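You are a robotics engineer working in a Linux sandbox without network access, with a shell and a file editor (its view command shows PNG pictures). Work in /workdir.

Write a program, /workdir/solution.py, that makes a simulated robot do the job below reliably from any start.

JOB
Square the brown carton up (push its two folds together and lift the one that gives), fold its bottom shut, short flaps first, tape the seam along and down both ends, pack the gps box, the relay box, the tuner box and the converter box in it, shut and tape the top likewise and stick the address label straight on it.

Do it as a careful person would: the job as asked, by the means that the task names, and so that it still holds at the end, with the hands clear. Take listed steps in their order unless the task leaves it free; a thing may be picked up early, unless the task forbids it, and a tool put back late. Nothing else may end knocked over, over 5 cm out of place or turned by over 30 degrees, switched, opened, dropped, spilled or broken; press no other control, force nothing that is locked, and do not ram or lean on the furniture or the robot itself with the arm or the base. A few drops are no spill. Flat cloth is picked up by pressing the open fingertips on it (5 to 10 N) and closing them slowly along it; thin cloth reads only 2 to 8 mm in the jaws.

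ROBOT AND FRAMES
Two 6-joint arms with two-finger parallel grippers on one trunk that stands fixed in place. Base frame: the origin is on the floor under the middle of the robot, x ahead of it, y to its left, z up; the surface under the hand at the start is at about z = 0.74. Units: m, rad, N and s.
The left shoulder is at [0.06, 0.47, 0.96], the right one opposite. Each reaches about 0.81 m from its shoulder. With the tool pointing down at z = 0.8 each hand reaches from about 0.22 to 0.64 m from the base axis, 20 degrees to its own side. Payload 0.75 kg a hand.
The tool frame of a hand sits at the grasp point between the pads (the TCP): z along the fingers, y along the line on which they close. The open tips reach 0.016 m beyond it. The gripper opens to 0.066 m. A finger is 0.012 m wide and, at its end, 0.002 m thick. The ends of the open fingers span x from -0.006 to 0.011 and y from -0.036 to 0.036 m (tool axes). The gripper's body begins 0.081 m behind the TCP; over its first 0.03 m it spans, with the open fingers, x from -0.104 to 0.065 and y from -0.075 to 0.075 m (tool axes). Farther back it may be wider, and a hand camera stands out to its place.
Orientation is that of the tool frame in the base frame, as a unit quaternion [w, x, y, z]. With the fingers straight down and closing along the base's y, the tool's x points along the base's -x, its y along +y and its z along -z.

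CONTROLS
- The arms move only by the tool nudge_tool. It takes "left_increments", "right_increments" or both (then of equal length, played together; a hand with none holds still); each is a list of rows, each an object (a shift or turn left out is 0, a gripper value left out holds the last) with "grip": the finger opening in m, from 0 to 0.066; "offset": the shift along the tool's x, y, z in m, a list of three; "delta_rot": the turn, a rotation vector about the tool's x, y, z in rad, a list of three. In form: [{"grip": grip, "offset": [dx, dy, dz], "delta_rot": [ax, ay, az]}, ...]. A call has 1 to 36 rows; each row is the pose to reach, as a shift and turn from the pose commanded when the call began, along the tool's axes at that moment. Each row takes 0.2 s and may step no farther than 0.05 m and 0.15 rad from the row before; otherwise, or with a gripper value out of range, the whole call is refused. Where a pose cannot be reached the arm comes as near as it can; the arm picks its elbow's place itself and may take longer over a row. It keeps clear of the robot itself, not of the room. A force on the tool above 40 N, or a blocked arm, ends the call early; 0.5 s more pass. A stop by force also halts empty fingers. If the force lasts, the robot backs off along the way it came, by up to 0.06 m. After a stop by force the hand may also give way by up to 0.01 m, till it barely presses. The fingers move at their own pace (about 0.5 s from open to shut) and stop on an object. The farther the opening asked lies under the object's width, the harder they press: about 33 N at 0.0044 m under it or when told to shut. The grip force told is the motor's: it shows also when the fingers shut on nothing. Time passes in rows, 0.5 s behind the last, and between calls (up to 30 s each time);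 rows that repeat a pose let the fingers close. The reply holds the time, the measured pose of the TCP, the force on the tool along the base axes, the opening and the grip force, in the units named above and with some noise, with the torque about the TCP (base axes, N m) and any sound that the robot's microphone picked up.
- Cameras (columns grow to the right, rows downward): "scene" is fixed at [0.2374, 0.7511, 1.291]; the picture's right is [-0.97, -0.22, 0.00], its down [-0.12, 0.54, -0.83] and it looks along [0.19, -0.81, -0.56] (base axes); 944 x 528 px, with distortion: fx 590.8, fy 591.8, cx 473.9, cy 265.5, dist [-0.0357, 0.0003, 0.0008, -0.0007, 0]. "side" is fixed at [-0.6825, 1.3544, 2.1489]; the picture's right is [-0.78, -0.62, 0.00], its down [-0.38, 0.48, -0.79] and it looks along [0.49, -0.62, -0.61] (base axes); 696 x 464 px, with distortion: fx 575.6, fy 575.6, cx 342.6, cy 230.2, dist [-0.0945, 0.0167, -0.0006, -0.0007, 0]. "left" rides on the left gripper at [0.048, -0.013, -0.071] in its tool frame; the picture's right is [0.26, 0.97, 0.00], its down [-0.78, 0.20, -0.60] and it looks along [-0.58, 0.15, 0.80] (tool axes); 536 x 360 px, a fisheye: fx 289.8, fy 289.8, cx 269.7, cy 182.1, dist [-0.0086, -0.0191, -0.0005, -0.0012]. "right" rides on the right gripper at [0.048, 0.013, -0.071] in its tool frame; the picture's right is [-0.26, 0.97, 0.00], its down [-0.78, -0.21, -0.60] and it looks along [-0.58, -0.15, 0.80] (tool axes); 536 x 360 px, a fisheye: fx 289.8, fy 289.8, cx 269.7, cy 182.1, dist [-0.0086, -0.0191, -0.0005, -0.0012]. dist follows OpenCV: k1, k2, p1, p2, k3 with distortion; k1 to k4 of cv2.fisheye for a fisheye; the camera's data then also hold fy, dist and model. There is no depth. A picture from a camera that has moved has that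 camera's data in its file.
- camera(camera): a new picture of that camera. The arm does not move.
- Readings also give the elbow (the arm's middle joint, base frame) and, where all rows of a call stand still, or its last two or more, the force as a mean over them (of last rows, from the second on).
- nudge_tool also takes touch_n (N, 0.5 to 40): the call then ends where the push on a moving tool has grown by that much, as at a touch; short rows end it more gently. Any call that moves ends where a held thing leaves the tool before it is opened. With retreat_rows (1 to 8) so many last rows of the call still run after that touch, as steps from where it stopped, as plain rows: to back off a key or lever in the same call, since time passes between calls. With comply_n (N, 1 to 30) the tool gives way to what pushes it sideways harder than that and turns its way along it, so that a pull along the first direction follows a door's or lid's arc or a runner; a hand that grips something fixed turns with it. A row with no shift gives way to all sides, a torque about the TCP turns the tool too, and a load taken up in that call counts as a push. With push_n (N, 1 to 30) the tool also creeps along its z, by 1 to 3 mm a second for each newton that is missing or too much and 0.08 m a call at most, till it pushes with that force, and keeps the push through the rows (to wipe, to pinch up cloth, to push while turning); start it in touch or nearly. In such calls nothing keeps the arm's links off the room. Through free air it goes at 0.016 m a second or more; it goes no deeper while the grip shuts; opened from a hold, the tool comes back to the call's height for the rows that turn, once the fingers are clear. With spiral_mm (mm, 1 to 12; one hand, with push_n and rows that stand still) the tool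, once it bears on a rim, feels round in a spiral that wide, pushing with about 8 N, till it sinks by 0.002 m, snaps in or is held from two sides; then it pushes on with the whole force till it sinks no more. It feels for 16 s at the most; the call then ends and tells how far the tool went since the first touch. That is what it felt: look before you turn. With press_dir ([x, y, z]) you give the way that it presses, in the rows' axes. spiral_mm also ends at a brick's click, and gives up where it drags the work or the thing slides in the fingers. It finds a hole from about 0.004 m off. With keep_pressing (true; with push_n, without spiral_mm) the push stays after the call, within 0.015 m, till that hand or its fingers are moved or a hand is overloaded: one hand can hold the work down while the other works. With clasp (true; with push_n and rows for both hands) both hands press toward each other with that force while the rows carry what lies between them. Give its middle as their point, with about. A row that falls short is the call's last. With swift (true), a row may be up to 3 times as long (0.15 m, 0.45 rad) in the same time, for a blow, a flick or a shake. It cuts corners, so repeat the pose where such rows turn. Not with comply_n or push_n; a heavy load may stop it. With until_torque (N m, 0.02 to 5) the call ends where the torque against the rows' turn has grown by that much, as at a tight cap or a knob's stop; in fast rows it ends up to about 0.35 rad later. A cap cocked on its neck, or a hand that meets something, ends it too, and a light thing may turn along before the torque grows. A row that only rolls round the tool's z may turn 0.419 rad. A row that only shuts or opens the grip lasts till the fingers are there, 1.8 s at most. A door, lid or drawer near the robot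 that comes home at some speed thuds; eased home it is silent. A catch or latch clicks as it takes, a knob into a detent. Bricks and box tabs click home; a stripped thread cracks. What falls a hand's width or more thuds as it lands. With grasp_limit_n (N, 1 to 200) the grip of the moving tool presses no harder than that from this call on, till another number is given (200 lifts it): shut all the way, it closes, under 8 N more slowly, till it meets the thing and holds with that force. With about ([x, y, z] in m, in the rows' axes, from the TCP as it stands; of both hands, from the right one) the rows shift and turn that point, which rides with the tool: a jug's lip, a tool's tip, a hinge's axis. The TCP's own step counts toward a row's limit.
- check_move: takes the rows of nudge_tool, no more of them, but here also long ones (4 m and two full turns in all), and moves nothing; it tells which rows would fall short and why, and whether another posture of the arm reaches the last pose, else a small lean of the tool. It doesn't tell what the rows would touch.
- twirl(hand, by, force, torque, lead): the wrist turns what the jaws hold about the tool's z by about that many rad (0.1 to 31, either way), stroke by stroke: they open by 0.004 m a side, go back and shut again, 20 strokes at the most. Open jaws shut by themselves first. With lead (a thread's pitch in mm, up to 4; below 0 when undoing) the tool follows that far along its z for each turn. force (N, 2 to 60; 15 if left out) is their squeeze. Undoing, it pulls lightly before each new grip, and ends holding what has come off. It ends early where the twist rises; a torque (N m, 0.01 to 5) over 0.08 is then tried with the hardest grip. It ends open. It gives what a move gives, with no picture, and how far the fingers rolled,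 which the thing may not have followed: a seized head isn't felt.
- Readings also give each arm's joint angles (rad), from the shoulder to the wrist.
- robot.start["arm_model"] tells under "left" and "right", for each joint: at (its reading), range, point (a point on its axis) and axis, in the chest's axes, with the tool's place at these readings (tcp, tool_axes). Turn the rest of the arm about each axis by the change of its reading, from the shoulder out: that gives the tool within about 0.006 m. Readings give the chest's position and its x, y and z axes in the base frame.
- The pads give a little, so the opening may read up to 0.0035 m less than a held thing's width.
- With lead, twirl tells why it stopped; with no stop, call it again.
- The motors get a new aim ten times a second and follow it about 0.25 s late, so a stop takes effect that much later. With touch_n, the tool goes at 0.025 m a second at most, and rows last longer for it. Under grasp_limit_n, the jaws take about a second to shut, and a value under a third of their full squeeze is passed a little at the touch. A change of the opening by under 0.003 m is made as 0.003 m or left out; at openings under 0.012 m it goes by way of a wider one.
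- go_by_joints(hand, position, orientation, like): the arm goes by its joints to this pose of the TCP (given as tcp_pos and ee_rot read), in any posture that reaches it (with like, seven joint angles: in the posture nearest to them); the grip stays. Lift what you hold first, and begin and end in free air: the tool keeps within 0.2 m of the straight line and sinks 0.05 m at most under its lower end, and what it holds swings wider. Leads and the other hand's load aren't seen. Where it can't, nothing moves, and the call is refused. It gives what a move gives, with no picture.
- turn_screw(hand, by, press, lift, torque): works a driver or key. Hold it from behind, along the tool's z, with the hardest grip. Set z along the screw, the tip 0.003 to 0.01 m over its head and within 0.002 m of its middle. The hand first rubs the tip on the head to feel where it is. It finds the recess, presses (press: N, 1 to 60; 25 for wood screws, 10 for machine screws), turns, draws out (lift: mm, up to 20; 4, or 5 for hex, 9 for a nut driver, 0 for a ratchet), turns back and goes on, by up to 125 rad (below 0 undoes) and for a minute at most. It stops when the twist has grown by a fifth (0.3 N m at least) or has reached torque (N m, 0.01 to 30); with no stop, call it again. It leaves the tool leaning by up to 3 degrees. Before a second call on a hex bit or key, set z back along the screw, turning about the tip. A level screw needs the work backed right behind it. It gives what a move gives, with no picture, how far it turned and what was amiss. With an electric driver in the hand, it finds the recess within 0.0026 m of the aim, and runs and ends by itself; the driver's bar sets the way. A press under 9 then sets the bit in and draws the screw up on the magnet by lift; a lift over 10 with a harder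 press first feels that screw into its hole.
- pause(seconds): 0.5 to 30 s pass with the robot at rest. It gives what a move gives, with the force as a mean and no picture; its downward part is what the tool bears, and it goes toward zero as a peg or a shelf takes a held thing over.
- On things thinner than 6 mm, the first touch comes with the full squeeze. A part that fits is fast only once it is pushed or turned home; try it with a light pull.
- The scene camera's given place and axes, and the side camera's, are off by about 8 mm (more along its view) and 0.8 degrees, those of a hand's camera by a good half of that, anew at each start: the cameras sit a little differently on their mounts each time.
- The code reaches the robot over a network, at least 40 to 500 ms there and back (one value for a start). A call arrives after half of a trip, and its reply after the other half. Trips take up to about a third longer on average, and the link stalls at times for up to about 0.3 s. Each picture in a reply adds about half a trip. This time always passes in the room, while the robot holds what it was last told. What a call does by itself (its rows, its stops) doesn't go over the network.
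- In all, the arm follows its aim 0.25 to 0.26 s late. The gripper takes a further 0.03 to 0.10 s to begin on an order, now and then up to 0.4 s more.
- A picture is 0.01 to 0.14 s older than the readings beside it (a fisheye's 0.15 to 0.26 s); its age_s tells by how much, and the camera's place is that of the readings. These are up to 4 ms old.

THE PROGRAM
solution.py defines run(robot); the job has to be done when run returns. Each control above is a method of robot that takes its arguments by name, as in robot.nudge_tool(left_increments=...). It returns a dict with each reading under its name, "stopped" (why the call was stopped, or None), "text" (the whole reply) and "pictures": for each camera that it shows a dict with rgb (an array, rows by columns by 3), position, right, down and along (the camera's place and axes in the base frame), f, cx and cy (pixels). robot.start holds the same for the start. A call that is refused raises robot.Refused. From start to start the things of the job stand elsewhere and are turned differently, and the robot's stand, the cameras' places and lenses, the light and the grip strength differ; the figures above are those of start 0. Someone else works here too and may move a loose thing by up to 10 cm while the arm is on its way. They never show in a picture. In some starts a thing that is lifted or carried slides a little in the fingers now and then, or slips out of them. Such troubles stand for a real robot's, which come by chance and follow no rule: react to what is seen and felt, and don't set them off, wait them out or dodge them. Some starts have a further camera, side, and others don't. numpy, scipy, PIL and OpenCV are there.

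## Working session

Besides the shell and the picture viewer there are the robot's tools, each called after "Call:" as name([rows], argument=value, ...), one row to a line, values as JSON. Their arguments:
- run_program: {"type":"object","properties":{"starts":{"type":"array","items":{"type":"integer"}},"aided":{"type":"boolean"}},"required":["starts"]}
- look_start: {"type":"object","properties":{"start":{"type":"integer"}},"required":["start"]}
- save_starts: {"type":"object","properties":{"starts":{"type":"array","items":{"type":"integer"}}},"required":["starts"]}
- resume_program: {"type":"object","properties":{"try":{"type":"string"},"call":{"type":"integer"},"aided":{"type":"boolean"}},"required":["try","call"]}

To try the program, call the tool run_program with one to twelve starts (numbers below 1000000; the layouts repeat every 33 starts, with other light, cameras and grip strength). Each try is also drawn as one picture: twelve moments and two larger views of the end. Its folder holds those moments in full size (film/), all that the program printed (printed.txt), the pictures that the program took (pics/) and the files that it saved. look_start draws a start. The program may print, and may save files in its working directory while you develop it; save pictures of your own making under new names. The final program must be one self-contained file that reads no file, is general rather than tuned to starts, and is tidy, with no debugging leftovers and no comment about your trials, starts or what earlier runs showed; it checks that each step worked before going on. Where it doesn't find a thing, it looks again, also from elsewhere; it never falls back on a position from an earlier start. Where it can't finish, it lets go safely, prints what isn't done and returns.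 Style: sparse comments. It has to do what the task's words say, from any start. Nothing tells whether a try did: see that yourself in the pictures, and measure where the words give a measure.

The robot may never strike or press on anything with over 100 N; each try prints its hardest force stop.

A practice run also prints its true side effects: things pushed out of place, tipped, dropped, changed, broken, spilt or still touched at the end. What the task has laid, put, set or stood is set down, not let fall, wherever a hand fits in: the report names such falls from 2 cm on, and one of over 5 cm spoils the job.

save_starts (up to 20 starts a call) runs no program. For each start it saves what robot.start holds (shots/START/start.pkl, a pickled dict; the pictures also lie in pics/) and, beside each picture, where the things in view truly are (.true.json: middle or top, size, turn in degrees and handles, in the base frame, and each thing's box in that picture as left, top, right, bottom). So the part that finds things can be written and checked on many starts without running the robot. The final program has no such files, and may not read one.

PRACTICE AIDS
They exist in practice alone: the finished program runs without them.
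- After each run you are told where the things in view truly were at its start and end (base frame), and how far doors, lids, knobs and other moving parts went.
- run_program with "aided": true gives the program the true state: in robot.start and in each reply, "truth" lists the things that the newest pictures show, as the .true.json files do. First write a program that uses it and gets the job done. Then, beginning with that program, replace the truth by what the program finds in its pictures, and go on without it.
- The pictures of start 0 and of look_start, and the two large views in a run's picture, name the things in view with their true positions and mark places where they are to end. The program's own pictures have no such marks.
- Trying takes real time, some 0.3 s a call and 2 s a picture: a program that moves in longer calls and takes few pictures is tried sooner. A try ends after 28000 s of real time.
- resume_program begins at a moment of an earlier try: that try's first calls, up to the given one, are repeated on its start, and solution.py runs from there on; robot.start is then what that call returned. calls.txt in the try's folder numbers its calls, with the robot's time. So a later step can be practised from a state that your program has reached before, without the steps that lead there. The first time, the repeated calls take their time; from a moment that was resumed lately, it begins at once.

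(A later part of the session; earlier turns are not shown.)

```bash
cd /workdir && ls
```

```text
an1.py
an2.py
an3.py
an4.py
an5.py
ba0.py
ba1.py
ba2.py
ba3.py
cal.py
cam.py
core.py
dev.py
dry.py
e1.py
e10.py
e11.py
e12.py
e2.py
e3.py
e4.py
e5.py
e6.py
e7.py
e8.py
e9.py
fv.py
insp.py
kin.py
lay.py
lib0.py
lib1.py
lp.py
mk
mont.py
pics
pl.py
pv.py
runs
see.py
shots
solution.py
st1.py
st2.py
st3.py
st4.py
st5.py
start0
v
```

```bash
cd /workdir && cat core.py
```

```text
from collections import namedtuple
from itertools import combinations

import cv2
import numpy as np
from numpy.linalg import norm
from scipy.optimize import least_squares
from scipy.spatial.transform import Rotation

HANDS = ("left", "right")
UP = np.array([0.0, 0.0, 1.0])


class Failed(Exception):
    pass


# ---------------------------------------------------------------- geometry

def vec(*a):
    return np.array(a, float)


def unit(v):
    return v / norm(v, axis=-1, keepdims=True)


def wrap(deg, period=360):
    return (deg + period / 2) % period - period / 2


def cos(deg):
    return np.cos(np.radians(deg))


def sin(deg):
    return np.sin(np.radians(deg))


def rot(v):
    return cv2.Rodrigues(np.asarray(v, float))[0]


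def rotvec(R):
    return Rotation.from_matrix(R).as_rotvec()


def Rx(deg):
    c, s = cos(deg), sin(deg)
    return np.array([[1, 0, 0], [0, c, -s], [0, s, c]])


def Ry(deg):
    c, s = cos(deg), sin(deg)
    return np.array([[c, 0, s], [0, 1, 0], [-s, 0, c]])


def Rz(deg):
    c, s = cos(deg), sin(deg)
    return np.array([[c, -s, 0], [s, c, 0], [0, 0, 1]])


def pose(p=(0, 0, 0), R=np.eye(3)):
    T = np.eye(4)
    T[:3, :3], T[:3, 3] = R, p
    return T


def inv(T):
    return pose(-T[:3, :3].T @ T[:3, 3], T[:3, :3].T)


def apply(T, points):
    return np.asarray(points, float) @ T[:3, :3].T + T[:3, 3]


def shifted(T, d):
    return pose(T[:3, 3] + d, T[:3, :3])


def heading(v):
    return np.degrees(np.arctan2(v[1], v[0]))


def blend(A, B, t):
    Ra = A[:3, :3]
    return pose(A[:3, 3] * (1 - t) + B[:3, 3] * t, Ra @ rot(rotvec(Ra.T @ B[:3, :3]) * t))


def gap(A, B):
    return norm(A[:3, 3] - B[:3, 3]), norm(rotvec(A[:3, :3].T @ B[:3, :3]))


def pointing(azimuth, pitch, roll=0):
    """Tool attitude; at roll 0 the jaws close level and the camera is underneath."""
    return Rz(azimuth) @ Ry(pitch + 90) @ Rz(roll)


def tips_at(p, R, side=0.0):
    """Tool pose that puts the finger ends, or a point `side` along the jaws from them, at p."""
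    return pose(p - R @ vec(0, side, TIP), R)


# -------------------------------------------------------------- kinematics

SIDE = {"left": -1, "right": 1}
SHOULDER = {"left": vec(0.06, 0.47, 0.96), "right": vec(0.06, -0.47, 0.96)}
UPPER, FORE, HAND = np.hypot(0.3, 0.05955), 0.3, 0.1997
CRANK = np.arctan2(0.05955, 0.3)
LOW = vec(-3.05, -1.81, 0.04, -3.05, -1.83, -3.05)
HIGH = vec(3.05, 1.22, 3.10, 3.05, 2.19, 3.05)
TIP, OPEN = 0.016, 0.066
# How the soft joints come to rest beside their aim: a fixed part, and a part for each N m of the arm's weight.
SAG = np.array([[0, 3.2, 3.3, 0, -1, 0], [0, 1.38, 0.91, 10, 8, 0]]) / 1000
DRAG = np.array([[2, 2.7, 3.7, 1.8, 2.4, 2], [0, 0.93, 0.71, 1.4, 2.2, 6]]) / 1000
STIFF = vec(70, 240, 225, 80, 190, 10)
NO_PUSH = np.zeros(3)


def forward(hand, q):
    s, d = SIDE[hand], np.degrees(q)
    waist = Rz(s * d[0])
    elbow = SHOULDER[hand] + UPPER * waist @ vec(np.sin(q[1] + CRANK), 0, np.cos(q[1] + CRANK))
    fore = waist @ Ry(d[1] + d[2] - 90)
    R = fore @ Rx(s * d[3]) @ Ry(d[4]) @ Rx(s * d[5]) @ Ry(90)
    return pose(elbow + FORE * fore[:, 0] + HAND * R[:, 2], R)


def inverse(hand, T, flip=1):
    s, R = SIDE[hand], T[:3, :3]
    w = T[:3, 3] - HAND * R[:, 2] - SHOULDER[hand]
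    d = norm(w)
    if not 0.08 < d < UPPER + FORE - 0.002:
        return None
    yaw = np.arctan2(w[1], w[0])
    q1 = np.arccos(w[2] / d) - np.arccos((UPPER ** 2 + d * d - FORE ** 2) / (2 * UPPER * d)) - CRANK
    q2 = np.pi + CRANK - np.arccos((UPPER ** 2 + FORE ** 2 - d * d) / (2 * UPPER * FORE))
    M = (Rz(np.degrees(yaw)) @ Ry(np.degrees(q1 + q2) - 90)).T @ R @ Ry(-90)
    return vec(s * yaw, q1, q2, s * np.arctan2(flip * M[1, 0], -flip * M[2, 0]),
               flip * np.arccos(np.clip(M[0, 0], -1, 1)), s * np.arctan2(flip * M[0, 1], flip * M[0, 2]))


def jacobian(hand, q, point):
    """How a point that rides with the tool moves with each joint."""
    def tips(q):
        return apply(forward(hand, q), point)
    return np.column_stack([(tips(q + d) - tips(q - d)) / 2e-4 for d in 1e-4 * np.eye(6)])


def own_weight(hand, q):
    upper, fore = 6.3 * np.sin(q[1] + CRANK), 2.9 * np.sin(q[1] + q[2])
    return vec(0, upper + fore, fore, 0, 0, 0) - 9.3 * jacobian(hand, q, (0, 0, -0.11))[2]


class Arm:
    """One arm. Poses are true ones: the readings corrected by `offsets` and `shift`."""

    def __init__(self, hand):
        self.hand = hand
        self.offsets, self.shift = np.zeros(6), np.zeros(3)
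        self.trim, self.slip, self.push = np.zeros(6), np.zeros(6), NO_PUSH
        self.working, self.burden, self.grip = vec(0, 0, TIP), None, OPEN
        self.mount = self.read = self.aim = self.sent = self.width = self.force = None

    def true_pose(self, q):
        return shifted(forward(self.hand, q + self.offsets), self.shift)

    def postures(self, T, flip=0):
        found = [inverse(self.hand, shifted(T, -self.shift), f) for f in ((flip,) if flip else (1, -1))]
        found = [q - self.offsets for q in found if q is not None]
        return [q for q in found if np.all(q > LOW + 0.02) and np.all(q < HIGH - 0.02)]

    def need(self, T, near=(0, 0, 0, 0, 0, 0), flip=0):
        found = self.postures(T, flip)
        if not found:
            raise Failed("the %s hand cannot reach %s" % (self.hand, T[:3, 3].round(3)))
        return min(found, key=lambda q: norm(q - near))

    def follow(self, T, last):
        """The next joints on a path. Where the wrist is nearly straight, the attitude yields a little."""
        q = self.need(T, last)
        if np.abs(q - last).max() < 0.2:
            return q

        def miss(x):
            D = inv(T) @ self.true_pose(x)
            return np.r_[D[:3, 3] + (D[:3, :3] - np.eye(3)) @ self.working, 0.03 * rotvec(D[:3, :3]), 0.002 * (x - last)]
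        fit = least_squares(miss, np.clip(last, LOW + 0.02, HIGH - 0.02), bounds=(LOW, HIGH), max_nfev=8)
        if norm(fit.fun[:6]) > 0.005:
            raise Failed("the %s wrist would pass its limit" % self.hand)
        return fit.x

    @property
    def at(self):
        return self.true_pose(self.read)

    @property
    def goal(self):
        return self.true_pose(self.aim)

    @property
    def lag(self):
        return self.goal[:3, 3] - self.at[:3, 3]

    def command(self, q, push=NO_PUSH):
        """The pose to send so that the arm stands at q and bears on the work with `push`."""
        self.slip = np.clip(self.slip + (q - self.aim) / 0.004, -1, 1)
        self.aim, self.push = q, push
        torque = jacobian(self.hand, q, self.working).T @ push if push.any() else 0
        if self.burden:
            weight, centre = self.burden
            torque = torque + jacobian(self.hand, q, centre)[2] * weight
        weight = own_weight(self.hand, q)
        drag = (DRAG[0] + DRAG[1] * np.abs(weight - torque)) * self.slip
        return forward(self.hand, q - SAG[0] - SAG[1] * weight + drag + self.trim + torque / STIFF)


Way = namedtuple("Way", "pose grip push", defaults=(None, NO_PUSH))


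class Bot:
    def __init__(self, robot):
        self.robot = robot
        self.arm = {h: Arm(h) for h in HANDS}
        self.left, self.right = self.arm["left"], self.arm["right"]
        self.take(robot.start)
        for h in HANDS:
            self.sync(h)

    def take(self, reply):
        self.reply = reply
        for h, arm in self.arm.items():
            arm.read = np.delete(reply[h + "_joint angles"], 2)
            arm.width = reply[h + "_gripper_width"]
            arm.force = np.array(reply[h + "_ft_force"])

    def sync(self, hand):
        """Rows count from the commanded pose, so give the arm a known one where it stands."""
        self.jump(hand, self.arm[hand].read)

    def jump(self, hand, q):
        arm = self.arm[hand]
        arm.aim, arm.slip, arm.trim = arm.read, np.zeros(6), np.zeros(6)
        arm.sent = arm.command(q)
        x, y, z, w = Rotation.from_matrix(arm.sent[:3, :3]).as_quat().tolist()
        self.take(self.robot.go_by_joints(hand=hand, position=arm.sent[:3, 3].tolist(), orientation=[w, x, y, z],
                                          like=np.insert(q, 2, 0).tolist()))

    def play(self, rows, **options):
        """rows: for each hand, equally many (joints, grip, push)."""
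        for first in range(0, len(next(iter(rows.values()))), 36):
            call = {}
            for h, part in rows.items():
                arm, base = self.arm[h], inv(self.arm[h].sent)
                call[h + "_increments"] = out = []
                for q, grip, push in part[first:first + 36]:
                    arm.sent = arm.command(q, push)
                    step = base @ arm.sent
                    out.append({"offset": step[:3, 3].tolist(), "delta_rot": rotvec(step[:3, :3]).tolist()})
                    if grip is not None and grip != arm.grip:
                        out[-1]["grip"] = arm.grip = float(np.clip(grip, 0, OPEN))
            self.take(self.robot.nudge_tool(**call, **options))
            why = self.reply["stopped"] or next((k for k in self.reply if "out of reach" in k), None)
            if why:
                for h in rows:
                    self.sync(h)
                raise Failed(why)
        for h in rows:
            arm = self.arm[h]
            if abs(arm.aim[3] - arm.read[3]) > 1:
                arm.aim = arm.need(arm.goal, arm.read)

    def move(self, speed=0.17, by_joints=False, flips={}, hold=1, squeeze=None, **paths):
        """Each hand gets a pose, a Way or a list of them; the hands pass their waypoints together.
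        By joints, flips may tell for a hand which way its wrist is to bend."""
        paths = {h: [w if isinstance(w, Way) else Way(w) for w in (p if isinstance(p, list) else [p])]
                 for h, p in paths.items()}
        rows = {h: [(self.arm[h].aim, self.arm[h].grip, self.arm[h].push)] for h in paths}
        for k in range(max(map(len, paths.values()))):
            ends = {h: p[min(k, len(p) - 1)] for h, p in paths.items()}
            far, turn = np.max([gap(self.arm[h].true_pose(rows[h][-1][0]), w.pose) for h, w in ends.items()], axis=0)
            steps = 12 if by_joints else 1 + int(max(far / 0.02, turn / 0.06))
            legs = {h: self.leg(self.arm[h], rows[h][-1][0], w.pose, steps, by_joints, flips.get(h, 0))
                    for h, w in ends.items()}
            clock = np.cumsum([0, *np.max([self.pace(self.arm[h], legs[h], speed) for h in paths], axis=0)])
            n = max(1, int(clock[-1] + 0.95)) + max(int(norm(w.push - rows[h][-1][2]) / 3) for h, w in ends.items())
            for h, w in ends.items():
                _, grip, push = rows[h][-1]
                wider = 0 if w.grip is None else w.grip - grip
                for t in np.arange(1, n + 1) / n:
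                    q = vec(*(np.interp(t * clock[-1], clock, joint) for joint in legs[h].T))
                    rows[h].append((q, grip + wider * t, push + (w.push - push) * t))
        self.play({h: r[1:] + r[-1:] * hold for h, r in rows.items()}, **({"grasp_limit_n": squeeze} if squeeze else {}))

    @staticmethod
    def leg(arm, q, T, steps, by_joints, flip):
        if by_joints:
            return np.linspace(q, arm.need(T, q / 3, flip), steps + 1)
        qs, start = [q], arm.true_pose(q)
        for k in range(steps):
            qs.append(arm.follow(blend(start, T, (k + 1) / steps), qs[-1]))
        return np.array(qs)

    @staticmethod
    def pace(arm, qs, speed):
        """Rows for each step of a leg. Far out the arm droops, and must go slowly so as not to count as blocked."""
        Ts = np.array([forward(arm.hand, q) for q in qs])
        far, turn = np.transpose([gap(a, b) for a, b in zip(Ts, Ts[1:])])
        rise = np.diff(Ts[:, 2, 3]) / (far + 1e-9)
        droop = vec(*(own_weight(arm.hand, q)[1] for q in qs[1:])) ** 2 * (0.00023 if arm.burden else 0.00016)
        speed = np.clip((0.056 - droop * (0.6 + 0.4 * rise)) / 0.25, 0.02, speed)
        return np.max([far / (0.2 * speed), turn / 0.11, np.abs(np.diff(qs, axis=0)).max(1) / 0.2], axis=0) + 1e-6

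    def settle(self, *hands, tol=0.001):
        """In free air, trim away what is left between aim and reading."""
        for _ in range(2):
            arms = [self.arm[h] for h in hands if norm(self.arm[h].lag) > tol]
            for arm in arms:
                arm.trim = np.clip(arm.trim + 0.8 * (arm.aim - arm.read), -0.03, 0.03)
            if arms:
                self.play({arm.hand: [(arm.aim, None, NO_PUSH)] * 2 for arm in arms})

    def bear(self, hand, push, reach=0.02):
        """Press on what the hand touches, following it by up to `reach` where it gives way."""
        arm, way, gone = self.arm[hand], unit(push), 0.0
        for _ in range(4):
            step = min(-arm.lag @ way, reach - gone)
            if abs(step) < 0.001 and np.allclose(arm.push, push):
                break
            gone += step
            self.move(speed=0.05, **{hand: Way(shifted(arm.goal, way * step), push=push)})
```

```bash
cd /workdir && cat see.py cal.py dev.py mk
```

```text
# ------------------------------------------------------------------ vision

FINGER = np.array([(x, y, z) for z, xs, ys in ((0.018, (-0.007, 0.012), (-0.001, 0.004)),
                                               (-0.045, (-0.024, 0.019), (0.001, 0.026)),
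                                               (-0.067, (-0.03, 0.02), (0.001, 0.05))) for x in xs for y in ys])


class View:
    """A picture of a hand's fisheye camera, placed by the calibrated arm."""

    def __init__(self, arm, picture):
        self.arm, self.read, self.width, self.rgb = arm, arm.read, arm.width, np.asarray(picture["rgb"])
        self.f, self.c = vec(picture["f"], picture["fy"]), vec(picture["cx"], picture["cy"])
        self.bend = np.r_[picture["dist"][::-1], 1]
        if arm.mount is None:
            axes = Rotation.from_matrix(np.column_stack([picture[k] for k in ("right", "down", "along")]))
            arm.mount = inv(forward(arm.hand, arm.read)) @ pose(picture["position"], axes.as_matrix())

    @property
    def frame(self):
        return self.arm.true_pose(self.read) @ self.arm.mount

    def pixels(self, local):
        r = np.hypot(local[..., 0], local[..., 1]) + 1e-9
        angle = np.minimum(np.arctan2(r, local[..., 2]), 1.3)
        return local[..., :2] * (angle * np.polyval(self.bend, angle ** 2) / r)[..., None] * self.f + self.c

    def project(self, points):
        return self.pixels(apply(inv(self.frame), points))

    def rays(self, pixels):
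        """Directions in the camera's axes."""
        u = (pixels - self.c) / self.f
        r = angle = norm(u, axis=-1) + 1e-9
        for _ in range(6):
            angle = r / np.polyval(self.bend, angle ** 2)
        return np.concatenate([u * (np.sin(angle) / r)[..., None], np.cos(angle)[..., None]], -1)

    def free(self):
        """Where neither the fingers nor the lens's rim are in the way."""
        mask = np.zeros(self.rgb.shape[:2], np.uint8)
        cv2.circle(mask, self.c.astype(int).tolist(), 282, 1, -1)
        for s in (1, -1):
            corners = apply(inv(self.arm.mount), (FINGER + vec(0, self.width / 2, 0)) * vec(1, s, 1))
            for part in (corners[:8], corners[4:]):
                cloud = np.linspace(part[:, None], part[None], 6).reshape(-1, 3)
                cv2.fillConvexPoly(mask, cv2.convexHull(self.pixels(cloud).astype(np.int32)), 0)
        return cv2.erode(mask, np.ones((7, 7)), borderValue=0)


# ------------------------------------------------------------- calibration

# Joint angles, the same for both arms, from which the table is seen in many attitudes.
SURVEY = [(0.69, 0.47, 1.0, 0.1, 1.83, 0.53), (0.8, 0.11, 1.45, 0.37, 1.32, 0.76), (0.95, -0.17, 2.25, -0.67, 0.9, 0.41),
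          (0.8, 0.23, 1.28, -0.11, 1.43, 1.76), (0.57, 0.38, 1.15, 0.69, 1.23, 2.26), (-0.16, -0.17, 2.24, 1.14, 1.23, 0.73),
          (0.62, 0.22, 1.86, 1.36, 0.6, 1.23), (1.14, 0.04, 2.24, 1.62, -0.77, 1.04), (0.13, -0.15, 1.95, 0.02, 1.47, 0.13),
          (0.49, 0.15, 1.49, 0.08, 1.65, 0.49)]
# The spread of an arm's joint offsets, of its foot's shift and of its camera's shift and turn.
SPREAD = np.repeat([0.02, 0.05, 0.001, 0.005, 0.01], 3)


def features(view):
    grey = cv2.cvtColor(view.rgb, cv2.COLOR_RGB2GRAY)
    grey = np.clip(grey * (190 / np.percentile(grey, 90)), 0, 255).astype(np.uint8)
    points, looks = cv2.SIFT_create(1500, contrastThreshold=0.012).detectAndCompute(grey, view.free())
    if len(points) < 2:
        return np.zeros((2, 3)), np.zeros((2, 128), np.float32)
    return view.rays(vec(*(p.pt for p in points))), np.sqrt(looks / looks.sum(1, keepdims=True))


def matches(views):
    """Rays that meet the same point: the two views' numbers, and the ray in each."""
    found, pairs = [features(v) for v in views], []
    for i, j in combinations(range(len(views)), 2):
        alike = found[i][1] @ found[j][1].T
        rows, best = np.arange(len(alike)), alike.argmax(1)
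        first, mutual = alike[rows, best], alike.argmax(0)[best] == rows
        alike[rows, best] = 0
        keep = mutual & (1 - first < 0.7 * (1 - alike.max(1)))
        u, v, A, B = found[i][0][keep], found[j][0][best[keep]], views[i].frame, views[j].frame
        keep = np.abs(np.cross(u @ A[:3, :3].T, v @ B[:3, :3].T) @ unit(A[:3, 3] - B[:3, 3])) < 0.15
        u, v = u[keep], v[keep]
        if len(u) >= 12:
            keep = cv2.findEssentialMat(u[:, :2] / u[:, 2:], v[:, :2] / v[:, 2:], np.eye(3), cv2.RANSAC, 0.999, 0.005)[1]
            keep = np.flatnonzero(keep)
            if len(keep) >= 12:
                pairs += [(i, j, u[k], v[k]) for k in keep[::1 + len(keep) // 80]]
    return [np.array(column) for column in zip(*pairs)]


def calibrate(arms, views):
    """Sets each arm's offsets so that matched rays meet. Returns how many then do."""
    pairs = matches(views)
    if not pairs:
        return 0
    I, J, U, V = pairs
    mounts = [arm.mount for arm in arms]

    def misses(x):
        for arm, mount, p in zip(arms, mounts, x.reshape(2, -1) * SPREAD):
            arm.offsets, arm.shift, arm.mount = p[:6], p[6:9], mount @ pose(p[9:12], rot(p[12:]))
        T = np.array([view.frame for view in views])
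        u, v = np.einsum("nij,nj->ni", T[I, :3, :3], U), np.einsum("nij,nj->ni", T[J, :3, :3], V)
        base = T[I, :3, 3] - T[J, :3, 3]
        nu, nv = np.cross(u, base), np.cross(v, base)
        return views[0].f[0] * (nu * v).sum(1) / np.sqrt((nu * nu + nv * nv).sum(1) + 1e-12)
    x = np.zeros(2 * len(SPREAD))
    for scale in (16, 12, 8, 5, 3, 2, 1, 0.7, 0.7, 0.7):
        miss = misses(x)
        slope = np.column_stack([(misses(x + d) - miss) / 1e-3 for d in 1e-3 * np.eye(len(x))])
        weighted = slope.T * 0.2 / (scale ** 2 + miss ** 2)
        x -= np.linalg.solve(weighted @ slope + np.eye(len(x)), weighted @ miss + x)
    return int((np.abs(misses(x)) < 1).sum())


def look(b, *hands):
    """Pictures taken at rest."""
    b.take(b.robot.pause(seconds=0.5))
    return [View(b.arm[h], b.robot.camera(camera=h)["pictures"][h]) for h in hands]


def survey(b):
    views = []
    for q in SURVEY:
        b.move(by_joints=True, flips=dict.fromkeys(HANDS, np.sign(q[4])),
               **{h: b.arm[h].true_pose(vec(*q)) for h in HANDS})
        views += look(b, *HANDS)
    return views


# ------------------------------------------------------------ development only
import pickle, glob, traceback
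np.set_printoptions(precision=4, suppress=True, linewidth=200)
CAL34 = {'left': (vec(1.5, 1.2, -2.2, 15., -17.3, 32.) / 1000, vec(0, 0.0005, 0.0016)),
         'right': (vec(-1.8, -2.4, -1.8, -12.8, 7.9, 40.7) / 1000, vec(0, 0.002, -0.0016))}
TRUTH = {}
STATES = []
PICS = []
SHOWN = {}


import io
class Pk(pickle.Pickler):
    def persistent_id(s, o): return o.__name__ if isinstance(o, type) and globals().get(o.__name__) is o and o.__module__ == __name__ else None
class Upk(pickle.Unpickler):
    def persistent_load(s, n): return globals()[n]
def dumps(o):
    f = io.BytesIO(); Pk(f, 2).dump(o); return f.getvalue()
def loads(d): return Upk(io.BytesIO(d)).load()


class Spy:
    def __init__(s, robot):
        s.r, s.start, s.Refused, s.n, s.t = robot, robot.start, robot.Refused, 0, 0
        s.note(robot.start)

    def note(s, r):
        for t in r.get('truth', []): TRUTH[t['name']] = t
        s.fresh = r.get('truth', [])
        s.t = r.get('t', s.t)
        if 'left_tcp_pos' in r: s.last = {k: v for k, v in r.items() if k.startswith(HANDS)}

    def __getattr__(s, k):
        def call(**kw):
            r = getattr(s.r, k)(**kw); s.n += 1; s.note(r)
            if k == 'camera': PICS.append((s.n, kw['camera'], r['pictures'][kw['camera']], s.last, dict(TRUTH), [t['name'] for t in s.fresh]))
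            extra = {k: v for k, v in r.items() if (k not in s.start or k == 'heard') and 'allow a turn' not in k and 'mean' not in k and 'so far' not in k}
            if extra and k == 'nudge_tool': print('EXTRA', *extra.values())
            return r
        return call


def short(name):
    return ''.join('k' if w == 'back' else w[0] for w in name.split()[2:])


def show(b, tag='', hands=HANDS):
    o = '%s [%d t%.0f]' % (tag, b.robot.n, b.robot.t)
    for h in hands:
        a = b.arm[h]; o += ' %s%d,%d,%d F%d,%d,%d' % (h[0], *(a.lag * 1000).round(), *a.force.round())
        if np.abs(a.aim - a.read).max() > 0.15: o += ' dq%s' % (a.aim - a.read).round(2)
    T = sorted(b.robot.fresh, key=lambda t: t['name'])
    w = {short(t['name']): '%s=%.0f' % (short(t['name']), t['now']) for t in T if 'now' in t and short(t['name']) not in ('kw', 'rw')}
    w.update({'c': '%d,%d,%d y%d t%d' % (*np.round(np.array(t['centre']) * 1000), t['yaw'], t['tilt']) for t in T if t['name'] == 'brown carton'})
    print(o, '|', *[v for k, v in w.items() if SHOWN.get(k, k + '=0') != v.replace('-0', '0')]); SHOWN.update({k: v.replace('-0', '0') for k, v in w.items()})
    r = b.robot; b.robot = None; rep = b.reply; b.reply = None
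    STATES.append((r.n, tag, dumps(b.__dict__), dict(TRUTH))); b.robot, b.reply = r, rep


def snap(b, *names):
    for n in names: b.robot.camera(camera=n)


def fresh(robot, cls=None):
    b = (cls or Bot)(Spy(robot))
    for h in HANDS: b.arm[h].offsets, b.arm[h].shift = CAL34[h]
    return b


def resumed(robot, run, n, cls=None):
    S = pickle.load(open(glob.glob('/workdir/runs/%s*/states.pkl' % run)[0], 'rb'))
    STATES.extend(e for e in S if e[0] <= n); e = STATES[-1]; assert e[0] == n, [x[0] for x in S]
    b = object.__new__(cls or Bot); b.__dict__.update(loads(e[2])); TRUTH.update(e[3])
    b.robot = Spy(robot); b.robot.n = n; b.reply = robot.start
    for a in b.arm.values(): a.push = getattr(a, 'push', NO_PUSH); a.flip = getattr(a, 'flip', 1); a.burden = getattr(a, 'burden', None); a.grip = getattr(a, 'grip', 0 if a.width < 0.03 else OPEN); a.working = getattr(a, 'working', vec(0, 0, TIP))
    return b


def safe(f):
    def run(robot):
        try: f(robot)
        except Exception: t = traceback.format_exc().splitlines(); print([l.split()[-3] + l.split()[-1] for l in t if 'solution.py' in l], t[-1])
        finally: pickle.dump(STATES, open('states.pkl', 'wb')); pickle.dump(PICS, open('pics.pkl', 'wb'))
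    return run


def carton_truth():
    t = TRUTH['brown carton']; c = t['centre']
    return pose((c[0], c[1], 0.74), Rz(t['yaw'] + 90))
def upright_truth():
    t = TRUTH['brown carton']; R = Rz(t['yaw'] + 90); lw = TRUTH['brown carton left wall']
    if t['tilt'] < 45 or t['centre'][2] < 0.78: return pose((0.42, -0.06, 0.9165), Rz(22))
    c = t['centre'] + R @ vec(0.0768, -0.075 * cos(lw['now']), 0)
    k = TRUTH['brown carton back wall']['centre']
    return pose((c[0], c[1], t['centre'][2] + 0.0505), R)
def gun_truth(R0, w=1.0):
    from scipy.optimize import least_squares
    GC, GH = vec(-0.141, 0.05, 0), vec(-0.235, 0.033, 0)
    t = TRUTH['red tape gun']; c = vec(*t['centre']); d = c - vec(*t['handles'][0])
    def f(x):
        R = rot(x) @ R0; y = np.radians(t['yaw'])
        return np.r_[(R @ (GC - GH) - d) / 0.096, w * (np.arccos(np.clip(R[2, 2], -1, 1)) - np.radians(t['tilt'])), w * 0.3 * (R[1, 0] * np.cos(y) - R[0, 0] * np.sin(y)) * np.hypot(R[0, 0], R[1, 0]), 0.01 * x]
    R = rot(least_squares(f, np.zeros(3) + 0.01).x) @ R0
    return pose(c - R @ GC, R)
def gun_show(b, H, B=np.eye(4)):
    if 'Fake' in str(b.robot.r): return H
    if not any(t['name'] == 'red tape gun' for t in b.robot.fresh): print('   gun unseen'); return H
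    G = gun_truth((b.right.at @ inv(H))[:3, :3], 0); D = inv(b.right.at @ inv(H)) @ G; L = inv(B) @ G
    print('   roller', (L[:3, 3] * 1000).round(), 'el %.0f' % np.degrees(np.arctan2(-L[2, 0], L[2, 1])), 'off', (D[:3, 3] * 1000).round(), np.degrees(rotvec(D[:3, :3])).round(), 'w%.1f' % (b.right.width * 1000), b.reply['right_wrist_torque'])
    return inv(G) @ b.right.at
#!/bin/bash
cat core.py dev.py $@ > solution.py
```

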